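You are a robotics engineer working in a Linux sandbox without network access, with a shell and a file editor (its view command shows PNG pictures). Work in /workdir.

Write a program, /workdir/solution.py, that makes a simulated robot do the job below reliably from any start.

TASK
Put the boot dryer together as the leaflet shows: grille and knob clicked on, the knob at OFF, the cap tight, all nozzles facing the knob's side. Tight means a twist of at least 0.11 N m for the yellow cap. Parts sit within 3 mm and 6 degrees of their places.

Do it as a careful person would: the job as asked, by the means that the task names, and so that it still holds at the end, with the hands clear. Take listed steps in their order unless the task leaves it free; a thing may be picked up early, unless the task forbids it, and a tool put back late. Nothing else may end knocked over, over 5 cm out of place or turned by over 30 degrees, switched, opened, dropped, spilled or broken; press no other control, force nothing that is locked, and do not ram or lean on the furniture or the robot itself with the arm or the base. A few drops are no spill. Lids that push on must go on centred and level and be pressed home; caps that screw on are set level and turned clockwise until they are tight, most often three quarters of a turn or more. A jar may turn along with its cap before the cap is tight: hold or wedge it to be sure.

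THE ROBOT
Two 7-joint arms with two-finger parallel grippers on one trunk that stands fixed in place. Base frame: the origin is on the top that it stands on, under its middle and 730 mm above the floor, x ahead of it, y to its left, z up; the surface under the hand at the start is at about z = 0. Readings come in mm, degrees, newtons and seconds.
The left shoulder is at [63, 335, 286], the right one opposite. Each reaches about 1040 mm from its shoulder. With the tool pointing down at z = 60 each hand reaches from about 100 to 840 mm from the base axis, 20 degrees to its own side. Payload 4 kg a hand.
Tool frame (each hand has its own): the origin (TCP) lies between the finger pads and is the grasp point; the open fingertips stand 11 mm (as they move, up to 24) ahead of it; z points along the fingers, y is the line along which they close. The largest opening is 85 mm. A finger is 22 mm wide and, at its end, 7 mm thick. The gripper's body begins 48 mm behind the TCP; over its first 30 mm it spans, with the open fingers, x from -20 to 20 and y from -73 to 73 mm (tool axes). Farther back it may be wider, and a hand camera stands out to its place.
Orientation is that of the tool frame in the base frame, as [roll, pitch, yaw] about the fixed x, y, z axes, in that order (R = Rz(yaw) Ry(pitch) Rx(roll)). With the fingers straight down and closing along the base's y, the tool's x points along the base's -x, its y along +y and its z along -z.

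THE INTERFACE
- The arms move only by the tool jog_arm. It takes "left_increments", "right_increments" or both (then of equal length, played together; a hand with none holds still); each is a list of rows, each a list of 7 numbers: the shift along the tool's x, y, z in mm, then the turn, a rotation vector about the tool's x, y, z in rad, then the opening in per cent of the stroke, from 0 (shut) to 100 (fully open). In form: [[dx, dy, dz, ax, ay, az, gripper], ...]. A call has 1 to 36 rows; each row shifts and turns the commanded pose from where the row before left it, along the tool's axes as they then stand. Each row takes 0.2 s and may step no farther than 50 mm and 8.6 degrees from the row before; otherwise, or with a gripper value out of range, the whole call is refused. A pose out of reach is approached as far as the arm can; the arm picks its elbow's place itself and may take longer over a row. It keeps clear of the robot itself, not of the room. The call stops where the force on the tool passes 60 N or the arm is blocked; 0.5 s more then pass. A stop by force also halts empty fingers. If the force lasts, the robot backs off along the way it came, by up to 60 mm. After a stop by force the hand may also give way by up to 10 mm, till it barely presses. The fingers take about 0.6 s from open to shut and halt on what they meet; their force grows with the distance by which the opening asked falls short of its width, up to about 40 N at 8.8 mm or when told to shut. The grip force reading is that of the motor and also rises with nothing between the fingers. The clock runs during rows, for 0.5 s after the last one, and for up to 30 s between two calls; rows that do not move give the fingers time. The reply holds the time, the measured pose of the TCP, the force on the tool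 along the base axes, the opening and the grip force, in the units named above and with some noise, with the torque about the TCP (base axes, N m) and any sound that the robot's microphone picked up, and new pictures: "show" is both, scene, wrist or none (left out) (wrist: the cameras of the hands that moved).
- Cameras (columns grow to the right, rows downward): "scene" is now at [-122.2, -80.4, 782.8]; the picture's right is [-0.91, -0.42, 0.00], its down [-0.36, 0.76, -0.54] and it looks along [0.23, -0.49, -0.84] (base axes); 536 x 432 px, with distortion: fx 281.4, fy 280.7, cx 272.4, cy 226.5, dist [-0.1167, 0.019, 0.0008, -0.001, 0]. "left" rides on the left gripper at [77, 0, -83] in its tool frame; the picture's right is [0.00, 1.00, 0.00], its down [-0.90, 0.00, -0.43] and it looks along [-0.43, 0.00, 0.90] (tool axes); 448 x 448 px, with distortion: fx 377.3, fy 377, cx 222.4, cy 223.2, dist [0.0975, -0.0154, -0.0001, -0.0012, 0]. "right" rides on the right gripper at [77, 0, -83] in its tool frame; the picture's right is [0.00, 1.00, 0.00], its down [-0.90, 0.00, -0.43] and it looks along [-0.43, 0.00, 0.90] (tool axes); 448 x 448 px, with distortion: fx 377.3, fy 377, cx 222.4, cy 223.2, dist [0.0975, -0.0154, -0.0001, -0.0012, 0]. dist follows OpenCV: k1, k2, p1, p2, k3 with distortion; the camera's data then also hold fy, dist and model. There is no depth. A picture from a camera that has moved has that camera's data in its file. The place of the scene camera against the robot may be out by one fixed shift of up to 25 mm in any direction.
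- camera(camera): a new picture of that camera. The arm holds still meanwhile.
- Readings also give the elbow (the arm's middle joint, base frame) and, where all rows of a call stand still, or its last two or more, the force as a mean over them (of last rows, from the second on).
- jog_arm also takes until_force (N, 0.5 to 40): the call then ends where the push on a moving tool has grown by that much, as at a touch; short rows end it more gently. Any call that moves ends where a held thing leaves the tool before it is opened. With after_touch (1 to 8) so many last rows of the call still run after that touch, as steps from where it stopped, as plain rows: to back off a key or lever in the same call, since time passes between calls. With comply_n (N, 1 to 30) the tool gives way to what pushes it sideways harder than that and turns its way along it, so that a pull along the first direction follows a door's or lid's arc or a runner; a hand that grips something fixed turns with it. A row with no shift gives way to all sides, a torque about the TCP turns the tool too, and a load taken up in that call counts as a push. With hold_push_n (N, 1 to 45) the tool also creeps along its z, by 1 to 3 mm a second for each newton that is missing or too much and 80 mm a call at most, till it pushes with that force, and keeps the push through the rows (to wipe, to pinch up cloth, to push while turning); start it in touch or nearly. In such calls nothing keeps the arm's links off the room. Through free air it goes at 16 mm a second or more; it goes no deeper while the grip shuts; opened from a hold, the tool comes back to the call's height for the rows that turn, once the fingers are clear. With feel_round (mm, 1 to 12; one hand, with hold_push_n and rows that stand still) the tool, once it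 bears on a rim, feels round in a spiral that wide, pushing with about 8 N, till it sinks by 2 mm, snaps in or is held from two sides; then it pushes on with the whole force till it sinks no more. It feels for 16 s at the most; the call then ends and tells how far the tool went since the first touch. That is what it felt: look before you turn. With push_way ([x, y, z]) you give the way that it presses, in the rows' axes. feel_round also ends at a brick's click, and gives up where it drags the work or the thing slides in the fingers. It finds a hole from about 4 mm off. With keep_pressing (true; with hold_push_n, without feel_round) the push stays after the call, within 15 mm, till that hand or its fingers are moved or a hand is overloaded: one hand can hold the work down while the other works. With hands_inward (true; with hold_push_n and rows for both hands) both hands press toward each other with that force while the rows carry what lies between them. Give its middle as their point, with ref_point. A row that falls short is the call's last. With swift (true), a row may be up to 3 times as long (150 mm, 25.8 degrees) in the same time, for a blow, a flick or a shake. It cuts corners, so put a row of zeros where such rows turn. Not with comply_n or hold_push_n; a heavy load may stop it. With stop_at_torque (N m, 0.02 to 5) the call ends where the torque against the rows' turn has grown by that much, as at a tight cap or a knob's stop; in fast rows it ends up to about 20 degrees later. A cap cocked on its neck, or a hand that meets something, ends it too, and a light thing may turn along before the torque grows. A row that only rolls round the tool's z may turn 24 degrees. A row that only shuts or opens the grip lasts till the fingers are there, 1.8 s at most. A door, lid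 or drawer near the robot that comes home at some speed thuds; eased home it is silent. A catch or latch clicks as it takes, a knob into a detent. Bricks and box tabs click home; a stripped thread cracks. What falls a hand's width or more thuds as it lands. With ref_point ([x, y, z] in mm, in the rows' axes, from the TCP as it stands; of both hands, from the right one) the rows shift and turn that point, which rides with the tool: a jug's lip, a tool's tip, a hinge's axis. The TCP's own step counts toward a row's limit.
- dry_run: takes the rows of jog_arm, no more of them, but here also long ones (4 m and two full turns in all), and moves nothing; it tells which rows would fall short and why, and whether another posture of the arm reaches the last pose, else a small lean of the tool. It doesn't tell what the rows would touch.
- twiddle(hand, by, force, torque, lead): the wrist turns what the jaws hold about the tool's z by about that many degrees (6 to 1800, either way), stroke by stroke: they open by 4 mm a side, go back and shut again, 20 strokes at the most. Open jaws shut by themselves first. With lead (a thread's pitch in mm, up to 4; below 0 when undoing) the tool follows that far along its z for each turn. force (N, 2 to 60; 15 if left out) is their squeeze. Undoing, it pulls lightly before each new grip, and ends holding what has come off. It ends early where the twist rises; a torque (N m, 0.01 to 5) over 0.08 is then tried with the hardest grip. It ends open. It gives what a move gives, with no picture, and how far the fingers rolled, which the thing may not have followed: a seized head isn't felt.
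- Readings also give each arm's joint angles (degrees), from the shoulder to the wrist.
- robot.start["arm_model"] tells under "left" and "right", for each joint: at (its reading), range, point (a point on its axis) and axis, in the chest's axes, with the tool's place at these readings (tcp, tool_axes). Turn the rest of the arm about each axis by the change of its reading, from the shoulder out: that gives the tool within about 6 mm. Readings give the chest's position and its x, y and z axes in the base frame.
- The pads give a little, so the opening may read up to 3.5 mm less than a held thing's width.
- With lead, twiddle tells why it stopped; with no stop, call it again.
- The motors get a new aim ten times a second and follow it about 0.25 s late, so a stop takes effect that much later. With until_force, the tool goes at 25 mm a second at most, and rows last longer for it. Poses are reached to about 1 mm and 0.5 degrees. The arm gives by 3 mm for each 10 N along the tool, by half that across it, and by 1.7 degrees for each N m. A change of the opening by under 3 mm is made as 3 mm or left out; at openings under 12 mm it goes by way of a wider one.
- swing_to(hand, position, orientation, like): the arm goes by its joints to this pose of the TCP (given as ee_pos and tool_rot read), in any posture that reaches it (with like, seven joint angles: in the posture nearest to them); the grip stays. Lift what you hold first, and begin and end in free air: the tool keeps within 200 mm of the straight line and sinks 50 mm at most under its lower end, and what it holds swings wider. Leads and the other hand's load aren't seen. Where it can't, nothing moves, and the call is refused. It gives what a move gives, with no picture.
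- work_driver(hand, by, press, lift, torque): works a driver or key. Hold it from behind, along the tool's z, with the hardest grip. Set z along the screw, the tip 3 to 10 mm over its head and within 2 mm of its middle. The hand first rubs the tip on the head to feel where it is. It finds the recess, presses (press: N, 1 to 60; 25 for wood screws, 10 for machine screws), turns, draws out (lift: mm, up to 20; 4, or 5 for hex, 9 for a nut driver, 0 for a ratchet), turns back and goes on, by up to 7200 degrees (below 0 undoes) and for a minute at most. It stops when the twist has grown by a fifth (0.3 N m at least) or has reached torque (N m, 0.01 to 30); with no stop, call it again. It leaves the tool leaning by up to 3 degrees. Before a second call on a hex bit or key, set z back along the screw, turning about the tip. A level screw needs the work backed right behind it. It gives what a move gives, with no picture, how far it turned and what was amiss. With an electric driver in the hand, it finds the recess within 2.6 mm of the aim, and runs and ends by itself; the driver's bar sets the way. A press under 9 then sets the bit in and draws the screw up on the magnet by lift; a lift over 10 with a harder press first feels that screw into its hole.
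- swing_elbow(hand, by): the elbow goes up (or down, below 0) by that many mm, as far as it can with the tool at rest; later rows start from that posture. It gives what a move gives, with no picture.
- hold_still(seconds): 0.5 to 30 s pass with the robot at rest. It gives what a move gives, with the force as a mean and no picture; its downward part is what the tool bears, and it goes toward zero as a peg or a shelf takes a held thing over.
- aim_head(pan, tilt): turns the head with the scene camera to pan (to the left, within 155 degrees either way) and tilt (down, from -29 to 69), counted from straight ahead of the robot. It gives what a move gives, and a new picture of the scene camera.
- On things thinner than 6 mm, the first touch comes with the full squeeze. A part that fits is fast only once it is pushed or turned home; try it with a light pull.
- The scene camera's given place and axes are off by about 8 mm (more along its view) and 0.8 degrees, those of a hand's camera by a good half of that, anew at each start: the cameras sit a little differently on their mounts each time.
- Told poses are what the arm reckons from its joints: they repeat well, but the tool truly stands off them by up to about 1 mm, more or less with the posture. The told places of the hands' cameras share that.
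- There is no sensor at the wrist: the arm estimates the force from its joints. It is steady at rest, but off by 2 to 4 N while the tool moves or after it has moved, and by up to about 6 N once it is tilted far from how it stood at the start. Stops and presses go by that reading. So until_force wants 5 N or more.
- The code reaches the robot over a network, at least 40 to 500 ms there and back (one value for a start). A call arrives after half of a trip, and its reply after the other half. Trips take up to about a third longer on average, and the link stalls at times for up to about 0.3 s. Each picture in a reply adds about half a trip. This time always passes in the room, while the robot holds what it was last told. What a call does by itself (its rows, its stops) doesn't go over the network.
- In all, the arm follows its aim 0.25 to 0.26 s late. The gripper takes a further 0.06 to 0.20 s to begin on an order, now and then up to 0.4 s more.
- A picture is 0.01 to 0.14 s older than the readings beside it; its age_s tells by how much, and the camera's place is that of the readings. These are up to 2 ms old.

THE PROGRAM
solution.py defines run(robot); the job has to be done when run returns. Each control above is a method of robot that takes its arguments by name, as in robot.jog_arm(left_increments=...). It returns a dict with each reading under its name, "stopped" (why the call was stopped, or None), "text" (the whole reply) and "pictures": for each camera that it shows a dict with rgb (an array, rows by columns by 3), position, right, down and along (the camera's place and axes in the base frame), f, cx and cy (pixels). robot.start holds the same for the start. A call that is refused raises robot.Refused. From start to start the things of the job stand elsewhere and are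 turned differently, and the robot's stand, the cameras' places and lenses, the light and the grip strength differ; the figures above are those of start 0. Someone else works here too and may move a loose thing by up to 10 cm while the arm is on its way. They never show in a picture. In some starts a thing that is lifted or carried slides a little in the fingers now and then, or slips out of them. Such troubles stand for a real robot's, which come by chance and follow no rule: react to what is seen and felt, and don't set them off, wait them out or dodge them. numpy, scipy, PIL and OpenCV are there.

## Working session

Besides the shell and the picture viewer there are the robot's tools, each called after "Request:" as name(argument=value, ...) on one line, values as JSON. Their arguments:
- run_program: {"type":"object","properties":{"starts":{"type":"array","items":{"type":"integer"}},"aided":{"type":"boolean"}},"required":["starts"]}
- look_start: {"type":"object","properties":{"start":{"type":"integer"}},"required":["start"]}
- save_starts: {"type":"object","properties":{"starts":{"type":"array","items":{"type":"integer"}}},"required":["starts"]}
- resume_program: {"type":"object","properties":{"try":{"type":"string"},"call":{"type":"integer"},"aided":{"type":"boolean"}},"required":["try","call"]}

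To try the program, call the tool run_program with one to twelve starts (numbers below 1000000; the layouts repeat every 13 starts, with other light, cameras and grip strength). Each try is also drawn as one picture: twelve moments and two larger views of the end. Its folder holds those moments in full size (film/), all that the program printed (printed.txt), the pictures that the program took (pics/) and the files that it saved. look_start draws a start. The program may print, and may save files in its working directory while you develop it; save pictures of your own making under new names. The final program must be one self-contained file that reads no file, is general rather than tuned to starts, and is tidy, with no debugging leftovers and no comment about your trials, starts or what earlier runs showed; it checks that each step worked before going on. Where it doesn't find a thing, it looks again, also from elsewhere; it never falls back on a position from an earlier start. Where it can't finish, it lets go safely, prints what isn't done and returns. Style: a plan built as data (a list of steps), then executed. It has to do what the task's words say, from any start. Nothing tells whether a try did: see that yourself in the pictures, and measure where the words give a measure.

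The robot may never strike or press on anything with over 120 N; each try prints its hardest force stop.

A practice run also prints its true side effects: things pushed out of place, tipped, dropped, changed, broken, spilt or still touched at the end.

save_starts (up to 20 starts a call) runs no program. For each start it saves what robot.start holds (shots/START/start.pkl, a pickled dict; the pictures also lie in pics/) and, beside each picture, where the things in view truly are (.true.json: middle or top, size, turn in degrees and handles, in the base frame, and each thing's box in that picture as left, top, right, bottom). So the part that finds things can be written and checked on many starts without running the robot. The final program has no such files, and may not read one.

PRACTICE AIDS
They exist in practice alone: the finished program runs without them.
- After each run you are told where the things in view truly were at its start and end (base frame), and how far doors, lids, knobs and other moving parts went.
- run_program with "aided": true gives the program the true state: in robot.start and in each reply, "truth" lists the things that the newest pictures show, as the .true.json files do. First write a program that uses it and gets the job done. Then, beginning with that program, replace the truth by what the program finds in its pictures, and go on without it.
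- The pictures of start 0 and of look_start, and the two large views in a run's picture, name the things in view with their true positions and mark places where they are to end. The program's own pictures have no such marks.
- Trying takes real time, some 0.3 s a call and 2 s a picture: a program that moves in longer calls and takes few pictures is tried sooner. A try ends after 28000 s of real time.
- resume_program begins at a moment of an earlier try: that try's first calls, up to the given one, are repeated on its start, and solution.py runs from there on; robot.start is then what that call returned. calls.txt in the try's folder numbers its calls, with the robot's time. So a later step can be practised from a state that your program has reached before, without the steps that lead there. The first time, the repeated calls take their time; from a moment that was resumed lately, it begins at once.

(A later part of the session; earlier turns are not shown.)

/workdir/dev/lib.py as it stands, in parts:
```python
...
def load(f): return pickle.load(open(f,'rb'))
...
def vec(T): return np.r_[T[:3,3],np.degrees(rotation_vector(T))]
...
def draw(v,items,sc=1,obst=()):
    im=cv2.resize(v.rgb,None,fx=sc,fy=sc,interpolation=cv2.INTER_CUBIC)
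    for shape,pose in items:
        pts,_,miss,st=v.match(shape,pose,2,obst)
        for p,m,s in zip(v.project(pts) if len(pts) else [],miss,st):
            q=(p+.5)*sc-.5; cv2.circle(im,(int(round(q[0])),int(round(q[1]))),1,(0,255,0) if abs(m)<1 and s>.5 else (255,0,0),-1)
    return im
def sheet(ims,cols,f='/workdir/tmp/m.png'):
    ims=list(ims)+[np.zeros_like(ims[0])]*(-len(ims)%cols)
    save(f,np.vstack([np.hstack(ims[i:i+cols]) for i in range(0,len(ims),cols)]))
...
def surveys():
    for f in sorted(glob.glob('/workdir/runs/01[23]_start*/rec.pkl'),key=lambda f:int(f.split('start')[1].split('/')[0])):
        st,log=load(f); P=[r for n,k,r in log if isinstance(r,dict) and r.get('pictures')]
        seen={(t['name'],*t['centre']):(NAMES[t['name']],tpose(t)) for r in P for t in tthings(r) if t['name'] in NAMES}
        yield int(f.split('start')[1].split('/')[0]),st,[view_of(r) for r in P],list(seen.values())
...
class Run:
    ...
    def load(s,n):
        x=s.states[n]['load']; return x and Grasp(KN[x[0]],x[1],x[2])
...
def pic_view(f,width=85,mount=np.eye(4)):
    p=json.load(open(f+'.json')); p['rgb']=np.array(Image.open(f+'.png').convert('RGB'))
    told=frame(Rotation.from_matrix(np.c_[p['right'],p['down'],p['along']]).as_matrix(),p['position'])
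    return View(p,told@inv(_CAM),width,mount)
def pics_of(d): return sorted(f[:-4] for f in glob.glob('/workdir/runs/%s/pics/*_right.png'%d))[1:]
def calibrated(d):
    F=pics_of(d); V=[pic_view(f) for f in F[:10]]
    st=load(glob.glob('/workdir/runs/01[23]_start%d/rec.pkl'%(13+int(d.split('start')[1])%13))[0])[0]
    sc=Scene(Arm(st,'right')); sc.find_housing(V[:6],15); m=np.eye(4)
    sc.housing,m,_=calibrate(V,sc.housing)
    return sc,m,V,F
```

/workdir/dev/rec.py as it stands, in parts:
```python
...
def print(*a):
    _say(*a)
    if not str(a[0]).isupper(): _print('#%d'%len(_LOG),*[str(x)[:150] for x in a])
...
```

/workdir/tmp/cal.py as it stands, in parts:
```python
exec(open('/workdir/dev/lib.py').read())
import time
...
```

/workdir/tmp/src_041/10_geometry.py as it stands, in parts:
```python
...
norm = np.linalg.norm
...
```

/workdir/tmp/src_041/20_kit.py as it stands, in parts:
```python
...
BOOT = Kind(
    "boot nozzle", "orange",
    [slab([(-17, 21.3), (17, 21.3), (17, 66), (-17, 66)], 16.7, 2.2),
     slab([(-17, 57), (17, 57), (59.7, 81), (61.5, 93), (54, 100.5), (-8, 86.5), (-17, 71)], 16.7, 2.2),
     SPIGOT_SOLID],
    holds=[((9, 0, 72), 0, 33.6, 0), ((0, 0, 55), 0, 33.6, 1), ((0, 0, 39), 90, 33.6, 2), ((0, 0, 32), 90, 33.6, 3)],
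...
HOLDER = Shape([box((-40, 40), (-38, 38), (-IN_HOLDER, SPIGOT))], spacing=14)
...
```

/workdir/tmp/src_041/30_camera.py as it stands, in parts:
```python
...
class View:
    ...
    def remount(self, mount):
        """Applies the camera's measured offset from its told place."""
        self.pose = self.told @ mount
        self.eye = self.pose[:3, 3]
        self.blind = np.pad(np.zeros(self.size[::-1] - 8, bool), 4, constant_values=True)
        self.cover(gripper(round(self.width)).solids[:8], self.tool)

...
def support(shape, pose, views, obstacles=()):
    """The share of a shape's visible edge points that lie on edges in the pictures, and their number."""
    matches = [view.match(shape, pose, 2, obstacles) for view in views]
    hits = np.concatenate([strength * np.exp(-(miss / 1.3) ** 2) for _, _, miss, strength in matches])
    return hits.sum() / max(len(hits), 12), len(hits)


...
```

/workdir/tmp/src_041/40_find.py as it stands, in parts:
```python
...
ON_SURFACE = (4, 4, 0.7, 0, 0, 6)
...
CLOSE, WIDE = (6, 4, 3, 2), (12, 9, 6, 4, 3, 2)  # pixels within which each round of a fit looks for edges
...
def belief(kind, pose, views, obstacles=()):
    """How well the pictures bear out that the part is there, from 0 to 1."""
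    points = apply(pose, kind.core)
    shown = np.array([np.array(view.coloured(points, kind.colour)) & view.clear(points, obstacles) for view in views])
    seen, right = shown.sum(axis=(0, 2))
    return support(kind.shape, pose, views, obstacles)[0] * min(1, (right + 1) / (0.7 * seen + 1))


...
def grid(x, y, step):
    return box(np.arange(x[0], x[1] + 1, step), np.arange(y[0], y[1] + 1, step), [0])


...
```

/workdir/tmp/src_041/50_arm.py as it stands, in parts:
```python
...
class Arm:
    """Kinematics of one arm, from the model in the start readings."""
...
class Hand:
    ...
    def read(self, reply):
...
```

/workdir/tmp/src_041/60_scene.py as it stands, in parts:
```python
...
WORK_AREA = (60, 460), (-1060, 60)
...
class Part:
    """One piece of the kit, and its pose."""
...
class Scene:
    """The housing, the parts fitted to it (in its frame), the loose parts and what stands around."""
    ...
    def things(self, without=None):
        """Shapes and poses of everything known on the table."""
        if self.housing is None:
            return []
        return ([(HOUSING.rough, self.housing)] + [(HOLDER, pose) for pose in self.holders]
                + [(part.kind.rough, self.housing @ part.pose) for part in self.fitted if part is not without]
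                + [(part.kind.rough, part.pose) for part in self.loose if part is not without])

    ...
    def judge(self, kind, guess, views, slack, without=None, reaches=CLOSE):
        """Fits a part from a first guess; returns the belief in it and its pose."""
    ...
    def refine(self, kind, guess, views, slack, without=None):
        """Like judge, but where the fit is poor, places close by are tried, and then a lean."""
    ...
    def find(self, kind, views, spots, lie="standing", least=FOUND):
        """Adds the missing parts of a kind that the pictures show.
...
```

```bash
cd /workdir && cat src/80_job* | sed -n '420,700p'; cat src/40_find*
```

```text
        if self.scene.in_place(part, pose):
            return True
        self.scene.fitted.pop()
        if pose is not None:
            self.scene.loose.append(Part(step.kind, pose))
        raise Astray(f"the {step.kind.name} is not in its place")

    def grip_in_place(self, part, grasps, goal):
        """Shuts the fingers on a fitted part, with a grasp that can take it to the goal; returns the grasp."""
        obstacles = self.scene.things(part) + self.scene.fixtures
        place = self.scene.housing @ part.pose
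        costs = [grasp.cost + (angle(grasp.pose[:3, 2], -Z) / 20) ** 2 + sum(
            self.planner.effort(grasp, Seat(pose, drop=0), obstacles) for pose in (place, goal)) for grasp in grasps]
        if min(costs) == np.inf:
            raise Stuck(f"the {part.kind.name} is out of reach")
        grasp = grasps[np.argmin(costs)]
        self.hand.opening = grasp.opening
        self.travel(backed(place @ grasp.pose, HOVER), [place @ grasp.pose])
        self.track_housing(self.look(), place)
        tool = self.scene.housing @ part.pose @ grasp.pose
        self.go(backed(tool, 30))
        if self.go(tool, 4, until_force=TOUCH + 2) and gap(self.hand.pose, tool)[0] > 3:
            self.withdraw(grasp.opening)
            raise Astray(f"the fingers did not get round the {part.kind.name}")
        self.settle(tool)
        self.hand.grip(0)
        return grasp

    def tighten(self, step):
        """Screws the cap down till the twist reaches the torque, and sees that it went down."""
        cap = self.scene.fitted[-1]
        grasps = [Grasp(CAP, pointing_down((0, 0, 18), yaw) @ shift(0, 0, 10 - fingertip(38.5)), 38.5)
                  for yaw in range(-120, 121, 20)]
        grasp = self.grip_in_place(cap, grasps, self.scene.housing @ cap.pose)
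        wound, tight = 0, False
        while not tight and wound < 3 * CAP_TURN:
            stopped = self.hand.call("twiddle", hand="right", by=1.5 * CAP_TURN, torque=CAP_TORQUE, lead=CAP_PITCH)
            wound += max(self.hand.reply.get("fingers rolled", 0), 60)
            tight = "torque" in (stopped or "")
        askew = wound < 0.75 * CAP_TURN
        if askew:
            self.hand.call("twiddle", hand="right", by=-wound - 180, lead=-CAP_PITCH)
        self.withdraw(grasp.opening + 6)
        if askew:
            raise Setback("the cap jammed before it was down")
        if not tight:
            raise Stuck("the cap turns without getting tight")
        cap.pose = shift(*step.place)
        return self.scene.in_place(cap, self.inspect(cap))

    def click(self, step):
        """Till the part is heard to click, presses on its middle with the lowest edge of the fingertips."""
        for force in (FIRM + 5, FIRM + 10, FIRM + 15):
            if self.hand.clicked:
                return
            self.hand.opening = 0
            self.travel(raised(self.poke(step), 40), [self.poke(step)])
            self.track_housing(self.look(), self.seat_for(step).pose)
            self.settle(raised(self.poke(step), 10))
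            self.go(raised(self.poke(step), -5), 2, until_force=TOUCH)
            self.press(force)
            self.go(raised(self.hand.pose, 60))
        if not self.hand.clicked:
            self.undone.append(f"{step.title} (it was pressed, but no click was heard)")

    def poke(self, step):
        """The tool pose in which the shut fingers touch the middle of a fitted part's top."""
        return self.planner.pokes(apply(self.seat_for(step).pose, step.kind.height * Z))[0]

    def switch_off(self, step):
        """Reads the knob's mark and turns the knob till the mark is at OFF."""
        knob, goal = self.scene.fitted[-1], self.seat_for(step).pose
        views = [self.look()]
        self.track_housing(views[0], goal)
        goal = self.seat_for(step).pose
        pose = aim_pointer(fit(KNOB.shape, goal, views, SEATED), views)
        if pose is None:
            views = self.look_around(goal[:3, 3], 2)
            pose = aim_pointer(fit(KNOB.shape, goal, views, SEATED), views)
        if pose is None:
            raise Stuck("the knob's mark does not show")
        error = np.degrees(np.arctan2(pose[:3, 0] @ goal[:3, 1], pose[:3, 0] @ goal[:3, 0]))
        if abs(error) < 2:
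            return True
        change = -np.clip(error, -40, 40)
        grasps = [grasp for grasp in KNOB.grasps if angle(grasp.pose[:3, 2], -Z) < 25 and grasp.cost == 0]
        grasp = self.grip_in_place(knob, grasps, goal @ turn(Z, change))
        axis, start = self.seat_for(step).pose, self.hand.pose
        self.move([axis @ turn(Z, change * min(1, share)) @ inv(axis) @ start for share in np.arange(1, 11) / 8])
        self.withdraw(grasp.opening)
        return False

    def carry_out(self, step):
        """Repeats a step's action till its own check passes."""
        astray, self.bumps = False, 0
        for _ in range(ATTEMPTS):
            try:
                self.loosen()
                if astray and step.kind:
                    self.spot_housing()
                    astray = False
                done = step.action(self, *([step] if step.kind else []))
                if done is None or done:
                    return
            except Setback as setback:
                print(f"Trying again to {step.title}: {setback}.")
                astray = astray or isinstance(setback, Astray)
        raise Stuck("it did not work after several attempts")

    def finish(self):
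        """Sets down what the hand still holds and lifts the hand clear."""
        for release in (self.set_aside, self.lay_down, self.let_go):
            try:
                if self.load:
                    release()
                self.loosen()
                self.unwind(self.hand.pose)
                return
            except (Setback, Stuck, self.robot.Refused) as trouble:
                print(f"While clearing the hand: {trouble}.")


@dataclass(frozen=True)
class Step:
    """place: where the part's foot ends on the housing. depth: how far it goes in from the first touch.
    drop: how far above its place it may be let go. clips: it has to be pushed till it clicks."""
    title: str
    action: object
    kind: Kind = None
    place: tuple = ()
    depth: float = 0
    drop: float = 2
    clips: bool = False


def plugged(kind, socket, level):
    """The step that plugs a part onto one of the four columns, over `level` ducts."""
    place = (*SOCKETS[socket], DECK - SPIGOT + 1 + level * DUCT_RISE)
    return Step(f"plug a {kind.name} onto column {socket + 1}", Job.insert, kind, place, SPIGOT, 5)


PLAN = [
    Step("move the hands out of the way", Job.make_room),
    Step("find the housing", Job.find_housing),
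    Step("find the parts", Job.find_parts),
    Step("lay the filter in the recess", Job.insert, FILTER, (*RECESS, 43), depth=22, drop=17.5),
    Step("set the grille over the filter", Job.insert, GRILLE, (*RECESS, 59), depth=6, drop=3, clips=True),
    Step("click the grille on", Job.click, GRILLE, (*RECESS, 59)),
    Step("put the capsule in the neck", Job.insert, CAPSULE, (*NECK, 43), depth=33, drop=15),
    Step("set the cap on the neck", Job.insert, CAP, (*NECK, 71.5), depth=5, drop=1.5),
    Step("screw the cap tight", Job.tighten, CAP, (*NECK, 66)),
    Step("set the knob on the shaft", Job.insert, KNOB, (*SHAFT, 66), depth=10, drop=3, clips=True),
    Step("click the knob on", Job.click, KNOB, (*SHAFT, 66)),
    Step("turn the knob to OFF", Job.switch_off, KNOB, (*SHAFT, 66)),
    *(plugged(DUCT, socket, 0) for socket in (3, 2, 1, 0)),
    *(plugged(SHOE, socket, 1) for socket in (1, 2)),
    *(plugged(DUCT, socket, 1) for socket in (3, 0)),
    *(plugged(BOOT, socket, 2) for socket in (0, 3)),
]


def run(robot):
    """Works through the plan, and tells what is left undone."""
    job = Job(robot)
    for index, step in enumerate(PLAN):
        try:
            job.carry_out(step)
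        except (Stuck, robot.Refused) as trouble:
            print(f"Could not {step.title}: {trouble}.")
            job.undone += [left.title for left in PLAN[index:]]
            break
    job.finish()
    print("Not done: " + "; ".join(job.undone) + "." if job.undone else "The boot dryer is put together.")

# ---------------------------------------------------------------- finding things

# How far a fit may move a guess: along x, y, z (mm) and about them (degrees).
ON_SURFACE = (4, 4, 0.7, 0, 0, 6)
ANY_WAY = (4, 4, 4, 6, 6, 6)
LOOSELY = (8, 8, 8, 15, 15, 15)
SETTLED = (3, 3, 0.7, 1.5, 1.5, 4)
SEATED = (1.5, 1.5, 1, 1.5, 1.5, 2)
IN_FINGERS = (1.5, 0.4, 1.5, 0.4, 2, 0.4)
CLOSE, WIDE = (6, 4, 3, 2), (12, 9, 6, 4, 3, 2)  # pixels within which each round of a fit looks for edges
# Beliefs that confirm a known part, accept a new one, accept a leaning one, and need no second fit.
SURE, FOUND, FOUND_LEANING, GOOD = 0.45, 0.58, 0.7, 0.75


def near_colour(colour, spots, views):
    """Which spots have the colour close above them in some picture."""
    return np.any([view.coloured(spots + offset, colour)[1]
                   for view in views for offset in box((-14, 0, 14), (-14, 0, 14), [14])], axis=0)


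def colour_share(kind, poses, views):
    """For each pose, the share of the part's core that shows its colour."""
    points = np.einsum("nij,mj->nmi", poses[:, :3, :3], kind.core) + poses[:, None, :3, 3]
    seen, right = np.sum([view.coloured(points, kind.colour) for view in views], axis=(0, 3))
    return right / np.maximum(seen, 5)


def edge_share(shape, poses, views, tolerance):
    """For each pose, the share of the shape's edges that have a like edge within `tolerance` mm."""
    rotations, places = poses[:, :3, :3], poses[:, :3, 3]
    hits, counts = np.zeros((2, len(poses)))
    for view in views:
        centres = rotations @ shape.centre + places
        near = np.flatnonzero(np.abs(view.project(centres) - view.size / 2).max(1) < 0.55 * view.size[0])
        if not len(near):
            continue
        radius = tolerance * view.lens["f"] / np.median(norm(centres[near] - view.eye, axis=1))
        owner, sample = np.nonzero(shape.showing(np.einsum("nji,nj->ni", rotations[near], view.eye - places[near])))
        owner = near[owner]
        points = np.einsum("nij,nj->ni", rotations[owner], shape.points[sample]) + places[owner]
        pixels = view.project(points)
        ahead = view.project(points + np.einsum("nij,nj->ni", rotations[owner], shape.tangents[sample])) - pixels
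        direction = np.round(np.arctan2(ahead[:, 1], ahead[:, 0]) * DIRECTIONS / np.pi).astype(int) % DIRECTIONS
        cells = view.cells(pixels)
        seen = ~view.blind[cells]
        hits += np.bincount(owner, seen * view.edge_maps(max(2, round(radius)))[(direction, *cells)], len(poses))
        counts += np.bincount(owner, seen, len(poses))
    return hits / 255 / (counts + 6)


def likely_poses(kind, poses, views, tolerance, count):
    """The few distinct poses, out of many, that agree best with the pictures."""
    scores = np.zeros(len(poses))
    for chunk in np.array_split(np.arange(len(poses)), len(poses) // 1000 + 1):
        colour = colour_share(kind, poses[chunk], views)
        chunk, colour = chunk[colour > 0.5], colour[colour > 0.5]
        scores[chunk] = np.sqrt(colour) * edge_share(kind.rough, poses[chunk], views, tolerance)
    for view in views:
        view.maps.clear()
    order = np.argsort(-scores)[:min(4000, np.sum(scores > 0.2))]
    corners = kind.shape.corners[[0, len(kind.shape.corners) // 2, -1]]
    places = np.einsum("nij,mj->nmi", poses[order, :3, :3], corners) + poses[order, None, :3, 3]
    chosen = []
    while len(order) and len(chosen) < count:
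        chosen.append(poses[order[0]].astype(float))
        apart = norm(places - places[0], axis=2).max(1) > 3 * tolerance
        if sum(gap(pose, chosen[-1])[0] < 30 for pose in chosen) > count / 4:
            apart &= norm(poses[order, :3, 3] - chosen[-1][:3, 3], axis=1) > 30
        order, places = order[apart], places[apart]
    return chosen


def belief(kind, pose, views, obstacles=()):
    """How well the pictures bear out that the part is there, from 0 to 1."""
    points = apply(pose, kind.core)
    shown = np.array([np.array(view.coloured(points, kind.colour)) & view.clear(points, obstacles) for view in views])
    seen, right = shown.sum(axis=(0, 2))
    return support(kind.shape, pose, views, obstacles)[0] * min(1, (right + 1) / (0.7 * seen + 1))


def outline_merit(shape, pose, view):
    """How much more of a shape's outline lies on edges in a picture than off them; crowded points count less."""
    points, _, miss, strength = view.match(shape, pose, 4)
    pixels = view.project(points)
    crowd = np.sum(norm(pixels[:, None] - pixels, axis=2) < 8, axis=1)
    return np.sum((strength * np.exp(-(miss / 1.5) ** 2) - 0.5) / crowd)


def held_pose(kind, expected, view):
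    """The pose in which a part shows between the fingers, where it may have slid or swivelled."""
    def fitted(guess):
        return fit(kind.shape, guess, [view], IN_FINGERS, view.tool, (9, 6, 4, 3))

    poses = [fitted(expected)]
    if support(kind.shape, poses[0], [view])[0] < 0.7:
        slides = np.array([shift(x, 0, z) for x in range(-15, 16, 3) for z in range(-12, 25, 3)])
        for pitch in range(-45, 46, 5):
            guesses = view.tool @ slides @ turn(Y, pitch) @ inv(view.tool) @ expected
            scores = np.sqrt(colour_share(kind, guesses, [view])) * edge_share(kind.shape, guesses, [view], 2)
            poses.append(fitted(guesses[scores.argmax()]))
    best = max(poses, key=lambda pose: outline_merit(kind.shape, pose, view) + (
        3 if pose is poses[0] else -gap(pose, poses[0])[1] / 10))
    return best if support(kind.shape, best, [view])[0] > 0.35 else expected


def placements(kind, rests, spots):
    """Poses for every way of resting, every distinct heading and every spot."""
    stances = []
    for rest in rests:
        period = 360 / kind.symmetry if abs(rest[2, 2]) > 0.99 else 360
        step = min(period, max(10, 400 / kind.shape.radius)) if kind.shape.radius < 100 else 6
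        stances += [turn(Z, yaw) @ rest for yaw in np.linspace(0, period, round(period / step), endpoint=False)]
    poses = np.tile(np.float32(stances), (len(spots), 1, 1, 1))
    poses[:, :, :3, 3] += spots[:, None]
    return poses.reshape(-1, 4, 4)


def grid(x, y, step):
    return box(np.arange(x[0], x[1] + 1, step), np.arange(y[0], y[1] + 1, step), [0])


def aim_pointer(pose, views):
    """The knob's pose turned so that its red mark runs toward -x; None if the mark doesn't show."""
    face = grid((-16, 16), (-16, 16), 0.4)
    face = face[norm(face, axis=1) < 16]
    points = apply(pose, face + KNOB.height * Z)
    heading = np.zeros(3)
    for view in views:
        if apply(inv(pose), view.eye)[2] < 40 or not view.clear(points).all():
            continue
        red, green, blue = cv2.remap(view.image, view.project(points)[None].astype(np.float32), None,
                                     cv2.INTER_LINEAR)[0].T
        redness = red / (green + blue)
        redness = np.clip(redness / np.median(redness) - 1.08, 0, 1)
        middle = redness @ face / (redness.sum() + 1e-9)
        if redness.mean() < 0.004 or norm(middle) < 4:
            continue
        way = middle / norm(middle)
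        for _ in range(3):
            ahead, aside = (face - middle) @ way, (face - middle) @ np.cross(Z, way)
            weights = (redness + 1e-6) * np.clip(5.5 - np.abs(ahead), 0, 1) * (np.abs(aside) < 4)
            slope = np.polyfit(ahead, aside, 1, w=np.sqrt(weights))[0]
            way = apply(turn(Z, np.degrees(np.arctan(slope))), way)
        heading += way / norm(view.eye - pose[:3, 3]) ** 3
    return pose @ turn(Z, np.degrees(np.arctan2(-heading[1], -heading[0]))) if heading.any() else None


def oriented(kind, pose, views):
    """Settles what a round part's outline leaves open: which end is its hollow foot, and where its mark points."""
    if kind.symmetry != ROUND or kind.reversible:
        return pose
    ends = [pose, pose @ kind.flip]
    evidence = [(share - SURE) * count for share, count in (support(kind.shape, end, views) for end in ends)]
    ends = ends[::-1] if evidence[1] > evidence[0] + 2 else ends
    pointed = [aim_pointer(end, views) for end in ends if kind.pointer]
    return next((end for end in pointed if end is not None), ends[0])
```

```bash
cd /workdir && cat src/30_camera*; cat runs/041_start56/printed.txt; ls runs/041_start56/pics | grep right.png | tr '\n' ' '
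```

```text
# ---------------------------------------------------------------- pictures

COLOURS = {  # lowest and highest hue, saturation and brightness (1 is that of the table)
    "blue": ((200, 0.17, 0), (260, 1, 9)), "orange": ((10, 0.44, 0), (34, 1, 9)),
    "yellow": ((44, 0.15, 0), (80, 1, 9)), "green": ((90, 0.2, 0), (160, 1, 9)),
    "white": ((0, 0, 0.93), (360, 0.22, 9)), "grey": ((0, 0, 0), (360, 0.27, 9)),
    "dark": ((0, 0, 0), (360, 0.3, 0.85)), "strong": ((0, 0.22, 0), (360, 1, 9))}
IN_GLARE = {"orange": ((10, 0.25, 1.1), (30, 1, 9))}
DIRECTIONS = 8


def balanced_hsv(rgb):
    """Hue, saturation and brightness, with the picture's greys made neutral and the table's brightness 1."""
    smooth = cv2.GaussianBlur(rgb, (0, 0), 1).astype(np.float32) + 1
    pixels = smooth[::3, ::3].reshape(-1, 3)
    saturation = 1 - pixels.min(1) / pixels.max(1)
    greys = pixels[saturation <= max(0.25, np.percentile(saturation, 10))]
    tint = np.median(greys / greys.max(1, keepdims=True), axis=0)
    return cv2.cvtColor(smooth / tint / np.float32(np.percentile(greys.max(1), 70)), cv2.COLOR_RGB2HSV)


class View:
    """A picture of the hand camera, with the tool's pose and opening at that moment."""

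    def __init__(self, picture, tool, width, mount):
        self.lens, self.tool, self.width = picture, tool, width
        self.rgb = picture["rgb"]
        self.size = np.array(self.rgb.shape[1::-1])
        self.image = np.sqrt(self.rgb.astype(np.float32) + 4)
        self.hsv = balanced_hsv(self.rgb).astype(np.float16)
        axes = Rotation.from_matrix(np.c_[picture["right"], picture["down"], picture["along"]]).as_matrix()
        self.told = frame(axes, picture["position"])
        self.maps = {}
        self.remount(mount)

    def remount(self, mount):
        """Applies the camera's measured offset from its told place."""
        self.pose = self.told @ mount
        self.eye = self.pose[:3, 3]
        self.blind = np.pad(np.zeros(self.size[::-1] - 8, bool), 4, constant_values=True)
        self.cover(gripper(round(self.width)).solids[:8], self.tool)

    def cover(self, solids, pose):
        """Marks what lies behind these solids as not seen."""
        mask = np.zeros(self.blind.shape, np.uint8)
        for corners in solids:
            outline = self.project(apply(pose, corners)).round().astype(np.int32)
            cv2.fillConvexPoly(mask, cv2.convexHull(outline), 1)
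        self.blind |= cv2.dilate(mask, np.ones((7, 7), np.uint8)) > 0

    def project(self, points):
        """The pixels at which points show."""
        local = (points - self.eye) @ self.pose[:3, :3]
        depth = np.maximum(local[..., 2], 1)
        x, y = local[..., 0] / depth, local[..., 1] / depth
        k1, k2, p1, p2, k3 = self.lens["dist"]
        r = np.minimum(x * x + y * y, 2)
        gain = 1 + r * (k1 + r * (k2 + r * k3))
        u = self.lens["f"] * (x * gain + 2 * p1 * x * y + p2 * (r + 2 * x * x)) + self.lens["cx"]
        v = self.lens["fy"] * (y * gain + p1 * (r + 2 * y * y) + 2 * p2 * x * y) + self.lens["cy"]
        return np.stack([u, v], -1)

    def cells(self, pixels):
        """Row and column indices of pixels; those outside fall on the blind border."""
        index = np.clip(pixels + 0.5, 0, self.size - 1).astype(int)
        return index[..., 1], index[..., 0]

    def clear(self, points, obstacles=()):
        """Which points are in the picture, and behind neither the fingers nor an obstacle."""
        seen = ~self.blind[self.cells(self.project(points))]
        rays = (points - self.eye) / norm(points - self.eye, axis=1, keepdims=True)
        for shape, pose in obstacles:
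            middle = apply(pose, shape.centre) - self.eye
            near = seen & (middle @ middle - (rays @ middle) ** 2 < (shape.radius + 2) ** 2)
            if near.any():
                back = inv(pose)
                seen[near] = ~shape.hides(apply(back, points[near]), apply(back, self.eye), 1.0)
        return seen

    def coloured(self, points, colour):
        """Which points are in the picture, and which of those have the colour; the hand shades what is near it."""
        cells = self.cells(self.project(points))
        hsv, seen = self.hsv[cells].astype(np.float32), ~self.blind[cells]
        light = np.clip(norm(points - self.tool[:3, 3], axis=-1) / 220, 0.4, 1)
        low, high = COLOURS[colour]
        right = (hsv[..., 2] >= low[2] * light) & np.all(hsv[..., :2] >= low[:2], -1) & np.all(hsv <= high, -1)
        if colour in IN_GLARE:
            low, high = IN_GLARE[colour]
            right |= np.all((low <= hsv) & (hsv <= high), -1)
        return seen, seen & right

    def edge_maps(self, radius):
        """For each direction, a map (0 to 255) of how near, within `radius` pixels, an edge runs that way."""
        if radius not in self.maps:
            smooth = cv2.GaussianBlur(self.image, (0, 0), 0.9)
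            dx, dy = (cv2.Sobel(smooth, cv2.CV_32F, *order, scale=1 / 8) for order in ((1, 0), (0, 1)))
            strength = np.clip((np.sqrt((dx * dx + dy * dy).sum(2)) - 0.1) / 0.2, 0, 1)
            across = 0.5 * np.arctan2(2 * (dx * dy).sum(2), (dx * dx - dy * dy).sum(2))
            disc = cv2.getStructuringElement(cv2.MORPH_ELLIPSE, (2 * radius - 1,) * 2)
            maps = ((255 * strength * np.sin(across - np.pi * index / DIRECTIONS) ** 12).astype(np.uint8)
                    for index in range(DIRECTIONS))
            self.maps[radius] = np.array([
                cv2.GaussianBlur(cv2.dilate(cv2.blur(layer, (2, 2)), disc), (0, 0), radius / 2) for layer in maps])
        return self.maps[radius]

    def nearest_edges(self, pixels, directions, reach):
        """Signed distance to the best edge across each direction, and that edge's strength."""
        normals = np.c_[-directions[:, 1], directions[:, 0]]
        steps = np.arange(-reach - 2, reach + 2.01, 0.5)
        grid = (pixels[:, None, None] + steps[:, None, None] * normals[:, None, None]
                + np.array([-1.5, 0, 1.5])[:, None] * directions[:, None, None])
        grid = grid.astype(np.float32).reshape(len(pixels), -1, 2)
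        profile = cv2.remap(self.image, grid, None, cv2.INTER_LINEAR, borderMode=cv2.BORDER_REPLICATE)
        profile = profile.reshape(len(pixels), len(steps), 3, 3).mean(2)
        slope = 2 * norm(gaussian_filter1d(profile, 1.3, axis=1, order=1), axis=2)
        middle, offsets = slope[:, 1:-1], steps[1:-1]
        peaks = (middle >= slope[:, :-2]) & (middle > slope[:, 2:]) & (np.abs(offsets) <= reach)
        merit = peaks * middle / (middle + 0.5) * np.exp(-(offsets / reach) ** 2)
        best, rows = merit.argmax(1) + 1, np.arange(len(pixels))
        before, top, after = (slope[rows, best + k] for k in (-1, 0, 1))
        fine = 0.25 * (before - after) / np.minimum(before - 2 * top + after, -1e-9)
        found = merit.max(1) > 0
        return np.where(found, steps[best] + fine, reach), found * np.clip((top - 0.12) / 0.25, 0, 1)

    def match(self, shape, pose, reach, obstacles=()):
        """Visible edge points of a shape, with the pixel gradient, miss and strength of each."""
        eye = apply(inv(pose), self.eye)
        index = np.flatnonzero(shape.showing(eye))
        index = index[~shape.hides(shape.points[index], eye)]
        index = index[self.clear(apply(pose, shape.points[index]), obstacles)]
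        points = apply(pose, shape.points[index])
        if not len(points):
            return points, points, np.zeros(0), np.zeros(0)
        pixels = self.project(points)
        slopes = self.project(points[:, None] + np.eye(3)) - pixels[:, None]
        directions = np.einsum("nk,nkp->np", shape.tangents[index] @ pose[:3, :3].T, slopes)
        directions /= norm(directions, axis=1, keepdims=True) + 1e-9
        gradient = slopes[..., 1] * directions[:, :1] - slopes[..., 0] * directions[:, 1:]
        return (points, gradient, *self.nearest_edges(pixels, directions, reach))


def leverage(points, gradient, axes):
    """Pixels by which edge points move per mm and degree of a nudge in the frame `axes`."""
    torque = np.cross(points - axes[:3, 3], gradient)
    return np.c_[gradient @ axes[:3, :3], np.radians(torque) @ axes[:3, :3]]


def robust_step(jacobian, miss, strength, slack, travelled, reach):
    """Least squares step that discounts outliers; `slack` is the prior spread of each unknown."""
    step, stiffness = np.zeros(len(slack)), 0.3 / np.maximum(slack, 1e-4) ** 2
    for scale in np.geomspace(reach, 0.25 * reach, 5):
        weighted = jacobian.T * strength / (1 + ((miss - jacobian @ step) / scale) ** 2) ** 2
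        step = np.linalg.solve(weighted @ jacobian + np.diag(stiffness), weighted @ miss - stiffness * travelled)
    return step


def support(shape, pose, views, obstacles=()):
    """The share of a shape's visible edge points that lie on edges in the pictures, and their number."""
    matches = [view.match(shape, pose, 2, obstacles) for view in views]
    hits = np.concatenate([strength * np.exp(-(miss / 1.3) ** 2) for _, _, miss, strength in matches])
    return hits.sum() / max(len(hits), 12), len(hits)


def fit(shape, pose, views, slack, axes=None, reaches=(6, 4, 3, 2), obstacles=()):
    """Moves a shape onto the edges in the pictures, within `slack` along and about `axes`."""
    axes = shift(*apply(pose, shape.centre)) if axes is None else axes
    travelled, start = np.zeros(6), inv(axes) @ pose
    for reach in reaches:
        points, gradient, miss, strength = map(
            np.concatenate, zip(*(view.match(shape, pose, reach, obstacles) for view in views)))
        jacobian = leverage(points, gradient, axes @ shift(*travelled[:3]))
        travelled = travelled + robust_step(jacobian, miss, strength, np.array(slack, float), travelled, reach)
        pose = axes @ nudge(travelled) @ start
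    return pose


def adjust(views, housing, mount):
    """Fits the camera's offset on the hand and the housing's pose together, from a first guess at both."""
    slack = np.array([8, 8, 12, 1, 1, 1, 30, 30, 0.1, 0, 0, 10.0])
    for reach in (14, 12, 10, 10, 8, 8, 6, 6, 4, 3, 2, 2):
        rows = []
        for view in views:
            view.remount(mount)
            points, gradient, miss, strength = view.match(HOUSING.shape, housing, reach)
            rows.append((np.c_[-leverage(points, gradient, view.pose), leverage(points, gradient, housing)],
                         miss, strength))
        travelled = np.r_[mount[:3, 3], np.degrees(rotation_vector(mount)), 0, 0, housing[2, 3], 0, 0, 0]
        step = robust_step(*map(np.concatenate, zip(*rows)), slack, travelled, reach)
        mount, housing = mount @ nudge(step[:6]), housing @ nudge(step[6:])
    return housing, mount


def calibrate(views, housing):
    """The housing's pose and the camera's offset, from ever wider first guesses, and how well they fit."""
    fits = []
    for offset in sorted(box((-16, -8, 0, 8, 16), (-16, -8, 0, 8, 16), [0]), key=norm):
        pose, mount = adjust(views, shift(*views[0].told[:2, :3] @ offset, 0) @ housing, shift(*offset))
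        fits.append((pose, mount, support(HOUSING.shape, pose, views)[0]))
        if fits[-1][2] > 0.7:
            break
    pose, mount = adjust(views, *max(fits, key=lambda entry: entry[2])[:2])
    return pose, mount, support(HOUSING.shape, pose, views)[0]
Trying again to set the cap on the neck: the cap was not where it had been seen.
Trying again to plug a boot nozzle onto column 1: the boot nozzle had shifted.
Trying again to plug a boot nozzle onto column 1: the boot nozzle had shifted.
Trying again to plug a boot nozzle onto column 1: the boot nozzle had shifted.
Trying again to plug a boot nozzle onto column 1: the boot nozzle had shifted.
Trying again to plug a boot nozzle onto column 1: the boot nozzle had shifted.
The boot dryer is put together.
000_right.png 008_right.png 010_right.png 013_right.png 015_right.png 018_right.png 020_right.png 023_right.png 025_right.png 028_right.png 030_right.png 033_right.png 040_right.png 049_right.png 053_right.png 062_right.png 064_right.png 071_right.png 080_right.png 084_right.png 097_right.png 103_right.png 111_right.png 116_right.png 124_right.png 126_right.png 133_right.png 139_right.png 141_right.png 143_right.png 146_right.png 152_right.png 162_right.png 166_right.png 172_right.png 174_right.png 186_right.png 188_right.png 195_right.png 202_right.png 206_right.png 213_right.png 217_right.png 224_right.png 231_right.png 235_right.png 243_right.png 245_right.png 248_right.png 256_right.png 260_right.png 267_right.png 269_right.png 276_right.png 283_right.png 287_right.png 293_right.png 295_right.png 301_right.png 308_right.png 312_right.png 320_right.png 324_right.png 327_right.png 335_right.png 339_right.png 346_right.png 348_right.png 355_right.png 362_right.png 366_right.png 373_right.png 376_right.png 382_right.png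 389_right.png 392_right.png 400_right.png 402_right.png 408_right.png 415_right.png 419_right.png 427_right.png 429_right.png 431_right.png 437_right.png 441_right.png 443_right.png 449_right.png 454_right.png 460_right.png 464_right.png 470_right.png 477_right.png 481_right.png 490_right.png 492_right.png 498_right.png 505_right.png 510_right.png 517_right.png 
```

```bash
cd /workdir && sed -n '425,475p' runs/041_start56/calls.txt | cut -c1-170; cat > tmp/b.py <<'E'
exec(open('dev/lib.py').read())
sc,m,V,F=calibrated('041_start56')
print(vec(m))
for v in V: v.remount(m)
sc.find(BOOT,V[:6],grid(*WORK_AREA,5))
for p in sc.loose: print(vec(p.pose))
pickle.dump((sc.housing,m,[p.pose for p in sc.loose]),open('tmp/b.pkl','wb'))
E
python3 tmp/b.py
```

```text
425 758.2 s jog_arm
426 759.1 s jog_arm
427 760.1 s jog_arm
428 760.9 s jog_arm
429 762.8 s jog_arm
430 764.5 s jog_arm
431 769.6 s jog_arm
432 770.6 s jog_arm
433 771.5 s jog_arm
434 772.5 s jog_arm
435 773.3 s jog_arm
436 775.1 s jog_arm
437 776.1 s jog_arm
438 777.0 s jog_arm
439 777.8 s jog_arm
440 779.4 s jog_arm
441 780.4 s jog_arm
442 781.3 s jog_arm
443 783.0 s jog_arm
444 788.8 s jog_arm
445 790.2 s jog_arm
446 792.0 s jog_arm
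447 792.8 s jog_arm
448 797.8 s jog_arm
449 798.5 s jog_arm
450 799.5 s jog_arm
451 802.1 s jog_arm
452 803.0 s jog_arm
453 804.0 s jog_arm
454 805.0 s jog_arm
455 805.8 s jog_arm
456 807.6 s jog_arm
457 809.4 s jog_arm
458 813.5 s jog_arm
459 814.5 s jog_arm
460 815.4 s jog_arm
461 816.4 s jog_arm
462 817.2 s jog_arm
463 818.8 s jog_arm
464 819.8 s jog_arm
465 820.7 s jog_arm
466 821.5 s jog_arm
467 822.5 s jog_arm
468 823.5 s jog_arm
469 824.4 s jog_arm
470 828.3 s jog_arm
471 829.4 s jog_arm
472 831.2 s jog_arm
473 832.0 s jog_arm
474 834.0 s jog_arm
475 835.9 s swing_to
[ 7.03 10.94 -1.24 -0.62  0.53 -0.04]
[ 208.02 -355.56    5.52    0.     -0.      5.5 ]
[ 195.43 -220.21    5.55   -0.     -0.      5.3 ]
```

```bash
cd /workdir && cat > tmp/b2.py <<'E'
exec(open('dev/lib.py').read())
H,m,P=pickle.load(open('tmp/b.pkl','rb'))
st=load(glob.glob('/workdir/runs/01[23]_start%d/rec.pkl'%(13+56%13))[0])[0]
ims=[]
for n in (427,429,431,437,441,443,449,454,460,464,470):
    v=pic_view('runs/041_start56/pics/%03d_right'%n,85,m)
    print(n,vec(v.tool))
    sc=Scene(Arm(st,'right')); sc.housing=H; sc.loose=[Part(BOOT,p) for p in P]; sc.holders=list(P)
    part=min(sc.loose,key=lambda p:norm(p.centre-v.tool[:3,3]))
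    b=part.pose
    print('   belief at survey pose',belief(BOOT,b,[v],sc.things(part)+[(HOLDER,b)]), support(BOOT.shape,b,[v],sc.things(part)))
    s,p=sc.judge(BOOT,b,[v],ON_SURFACE,part,WIDE); print('   wide',round(s,2),vec(p)-vec(b))
    s,p=sc.judge(BOOT,b,[v],ON_SURFACE,part); print('   close',round(s,2),vec(p)-vec(b))
    s,p=sc.refine(BOOT,b,[v],ON_SURFACE,part); print('   refine',round(s,2),vec(p)-vec(b))
    im=draw(v,[(BOOT.shape,b)]).copy(); cv2.putText(im,'#%d'%n,(5,20),0,.7,(255,0,255),2); ims.append(im)
sheet(ims,4)
E
python3 tmp/b2.py
```

```text
427 [ 186.31 -699.42  287.84  132.37 -112.4    11.18]
   belief at survey pose 0.3342078375495641 (np.float64(0.3342078375495641), 8)
   wide 0.74 [-0.43 -1.61 -0.06 -0.    0.    0.25]
   close 0.74 [-0.42 -1.61 -0.06 -0.    0.    0.25]
   refine 0.74 [-0.43 -1.61 -0.06 -0.    0.    0.25]
429 [ 254.94 -351.19  168.9   176.04    8.75  -30.73]
   belief at survey pose 0.2735565681941712 (np.float64(0.2735565681941712), 48)
   wide 0.41 [ 4.14  0.58 -1.41 -0.   -0.   -0.31]
   close 0.34 [-0.5   0.1  -1.07 -0.   -0.   -0.46]
   refine 0.56 [12.2   1.34 -1.77 -0.   -0.   -0.59]
431 [ 267.84 -348.84  167.82  176.17    8.01  -30.77]
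   belief at survey pose 0.2590080286988535 (np.float64(0.2590080286988535), 49)
   wide 0.41 [ 3.82  0.66 -1.33 -0.   -0.   -0.36]
   close 0.36 [ 0.97  0.4  -1.08 -0.   -0.   -0.34]
   refine 0.54 [11.87  1.37 -0.69 -0.    0.   -0.3 ]
437 [ 235.8  -352.09   81.89  176.38    8.3   -31.07]
   belief at survey pose 0.08171936550887912 (np.float64(0.08171936550887912), 64)
   wide 0.33 [ 8.57  1.09 -0.13  0.   -0.    0.34]
   close 0.22 [-4.65  0.87 -1.68  0.   -0.   -1.58]
   refine 0.33 [ 8.57  1.09 -0.13  0.   -0.    0.34]
441 [ 254.56 -349.32  169.53  176.87   10.98  -23.8 ]
   belief at survey pose 0.22474139437639698 (np.float64(0.22474139437639698), 48)
   wide 0.31 [ 1.61  0.11 -0.65 -0.   -0.    1.  ]
   close 0.32 [ 1.27  0.09 -0.42 -0.    0.    1.06]
   refine 0.59 [12.6   1.47 -1.62 -0.   -0.    0.55]
443 [ 267.99 -348.96  164.96  175.4     8.27  -32.62]
   belief at survey pose 0.18671572190046676 (np.float64(0.18671572190046676), 51)
   wide 0.33 [ 4.11  0.69 -1.21 -0.   -0.   -0.3 ]
   close 0.26 [ 0.26  0.3  -1.04 -0.   -0.   -0.18]
   refine 0.56 [11.72  1.65 -1.2   0.   -0.   -1.95]
449 [ 235.17 -352.23   80.37  176.75    8.12  -30.77]
   belief at survey pose 0.06811598095127328 (np.float64(0.06811598095127328), 64)
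   wide 0.29 [ 7.38  1.03 -0.63  0.   -0.   -0.02]
   close 0.21 [-4.76  0.92 -1.63  0.    0.   -1.49]
   refine 0.29 [ 7.38  1.03 -0.63  0.   -0.   -0.02]
454 [ 262.56 -349.31  168.24  176.33    9.56  -29.  ]
   belief at survey pose 0.19137422342996133 (np.float64(0.19137422342996133), 48)
   wide 0.37 [ 2.89  0.59 -1.41 -0.   -0.    0.04]
   close 0.32 [-0.3   0.25 -1.5  -0.   -0.   -0.01]
   refine 0.55 [23.07  2.39 -0.05 -0.    0.    0.96]
460 [ 239.81 -351.75   84.31  176.05    8.31  -31.92]
   belief at survey pose 0.02610783119982329 (np.float64(0.02610783119982329), 64)
   wide 0.22 [ 2.51  2.37 -2.62  0.    0.   -2.97]
   close 0.21 [ 5.12  1.07 -0.07 -0.    0.   -0.69]
   refine 0.39 [24.87  2.56 -0.26 -0.    0.    1.05]
464 [ 263.17 -350.18  171.33  177.71    8.37  -24.42]
   belief at survey pose 0.2878813674536323 (np.float64(0.2878813674536323), 48)
   wide 0.37 [ 1.73  0.28 -0.83 -0.   -0.   -0.36]
   close 0.37 [ 0.86  0.06 -1.26 -0.   -0.    0.01]
   refine 0.65 [12.76  1.61 -0.85  0.    0.   -1.69]
470 [ 240.61 -351.77   85.55  178.06    8.39  -22.89]
   belief at survey pose 0.05431985292350603 (np.float64(0.05431985292350603), 61)
   wide 0.19 [-1.08  0.05 -1.94 -0.   -0.    0.86]
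   close 0.21 [-1.85 -0.06 -1.51 -0.    0.    1.37]
   refine 0.4 [23.68  2.38 -0.54 -0.    0.    1.55]
```

View /workdir/tmp/m.png

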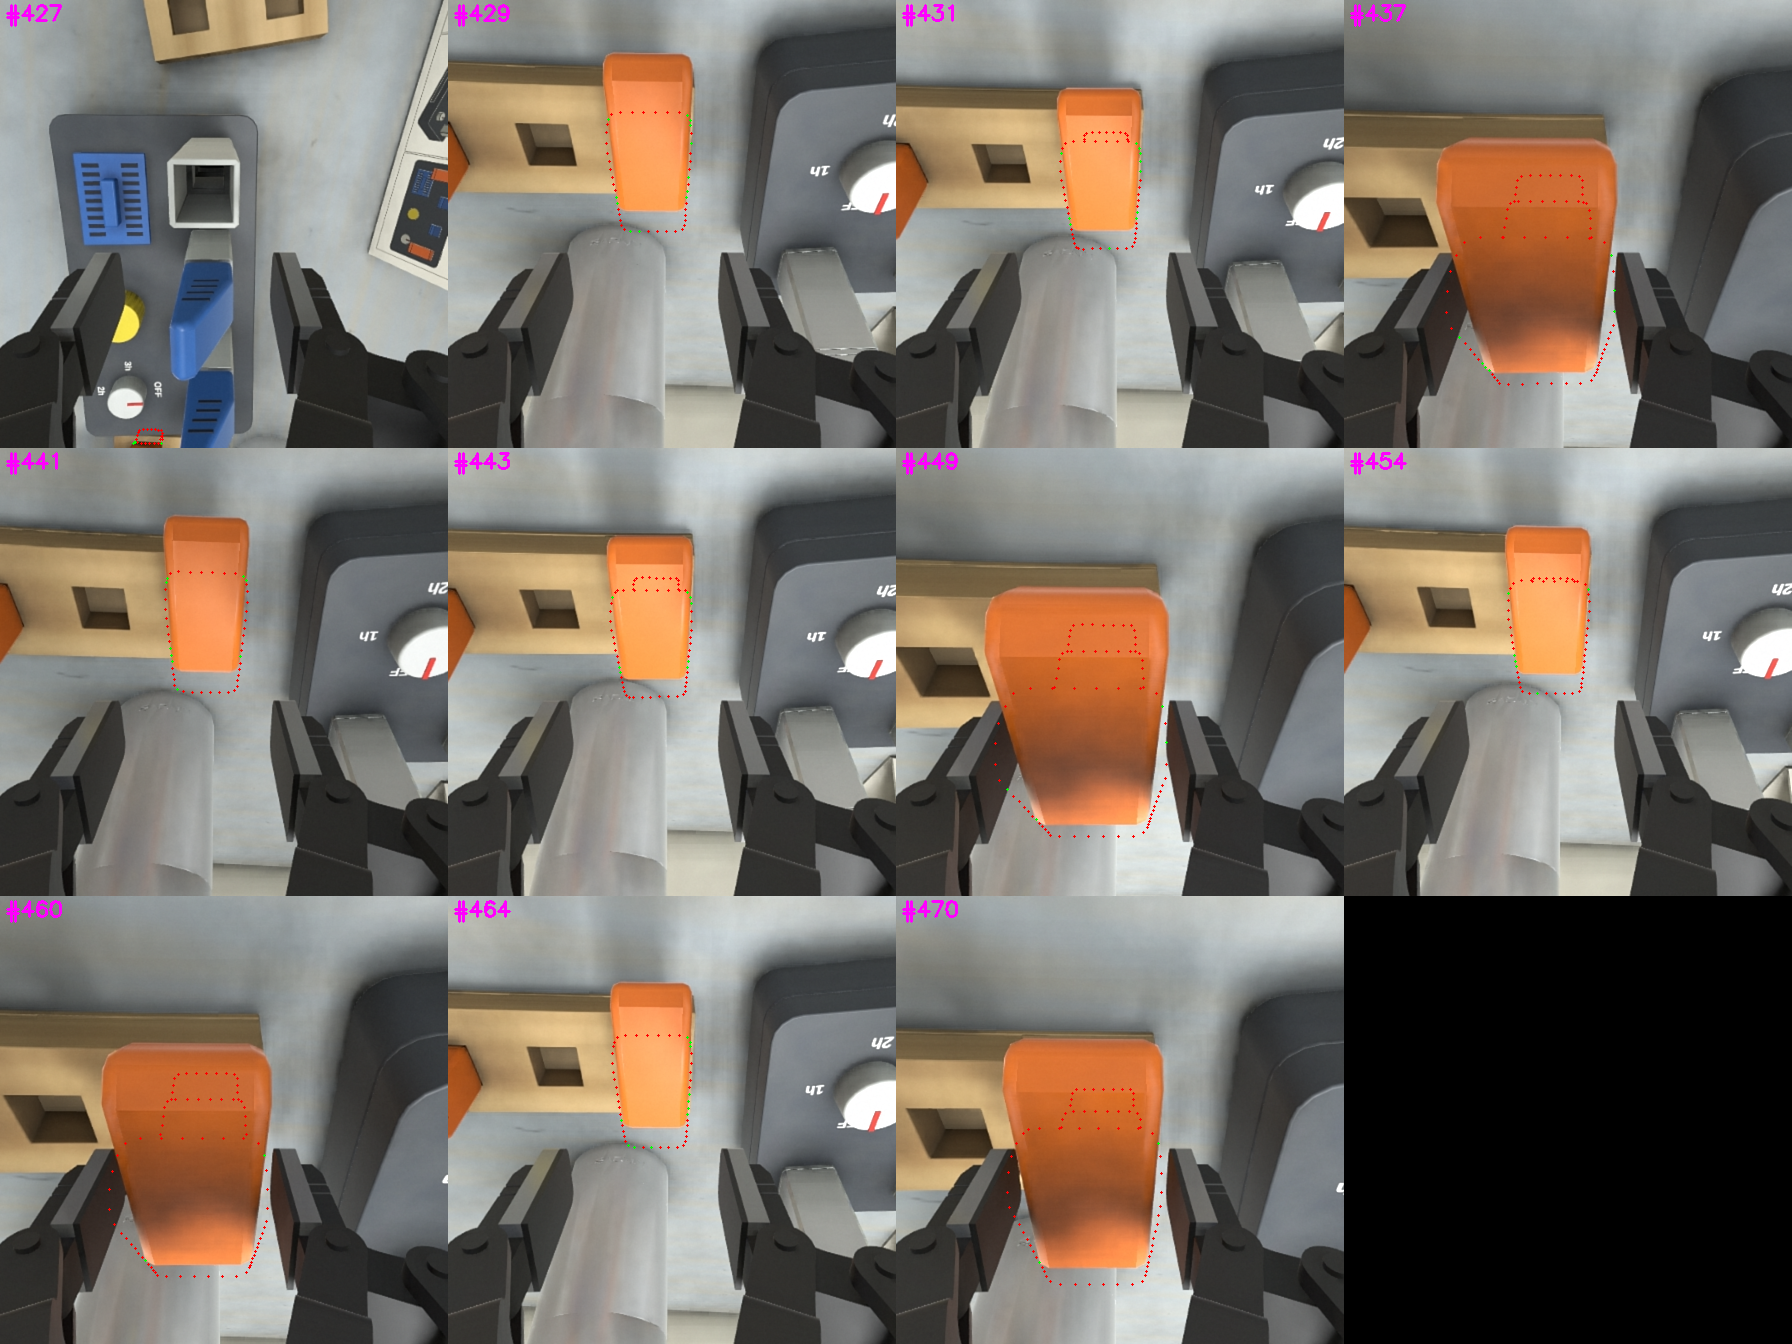

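```bash
cd /workdir && ls runs/041_start56; grep -n "BOOT" src/20_kit*; sed -n '/^BOOT/,/^$/p' src/20_kit*; cat > tmp/b3.py <<'E'
exec(open('dev/lib.py').read())
H,m,P=pickle.load(open('tmp/b.pkl','rb'))
F=pics_of('041_start56')
ims=[]
for f in F[:6]+['runs/041_start56/pics/%03d_right'%n for n in (477,481,490,492,498)]:
    v=pic_view(f,85,m)
    im=draw(v,[(BOOT.shape,b) for b in P]).copy(); cv2.putText(im,f[-9:],(5,20),0,.7,(255,0,255),2); ims.append(im)
sheet(ims,4)
for s,st,V,T in surveys():
    if s%13==4:
        for k,p in T:
            if k is BOOT: print(s,vec(p))
E
python3 tmp/b3.py
```

```text
calls.txt
film
film.png
pics
printed.txt
solution.py
151:BOOT = Kind(
159:STOCK = {BOOT: 2, GRILLE: 1, SHOE: 2, CAPSULE: 1, CAP: 1, DUCT: 6, KNOB: 1, FILTER: 1}
BOOT = Kind(
    "boot nozzle", "orange",
    [slab([(-17, 21.3), (17, 21.3), (17, 66), (-17, 66)], 16.7, 2.2),
     slab([(-17, 57), (17, 57), (59.7, 81), (61.5, 93), (54, 100.5), (-8, 86.5), (-17, 71)], 16.7, 2.2),
     SPIGOT_SOLID],
    holds=[((9, 0, 72), 0, 33.6, 0), ((0, 0, 55), 0, 33.6, 1), ((0, 0, 39), 90, 33.6, 2), ((0, 0, 32), 90, 33.6, 3)],
    sides=[Y, -Y, -X, (0.86, 0, -0.51), (-0.22, 0, 0.98)], spigot=True)
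HOLDER = Shape([box((-40, 40), (-38, 38), (-IN_HOLDER, SPIGOT))], spacing=14)
STOCK = {BOOT: 2, GRILLE: 1, SHOE: 2, CAPSULE: 1, CAP: 1, DUCT: 6, KNOB: 1, FILTER: 1}

17 [ 207.78 -355.94    6.      0.      0.      5.  ]
17 [ 194.78 -219.94    6.      0.      0.      5.  ]
```

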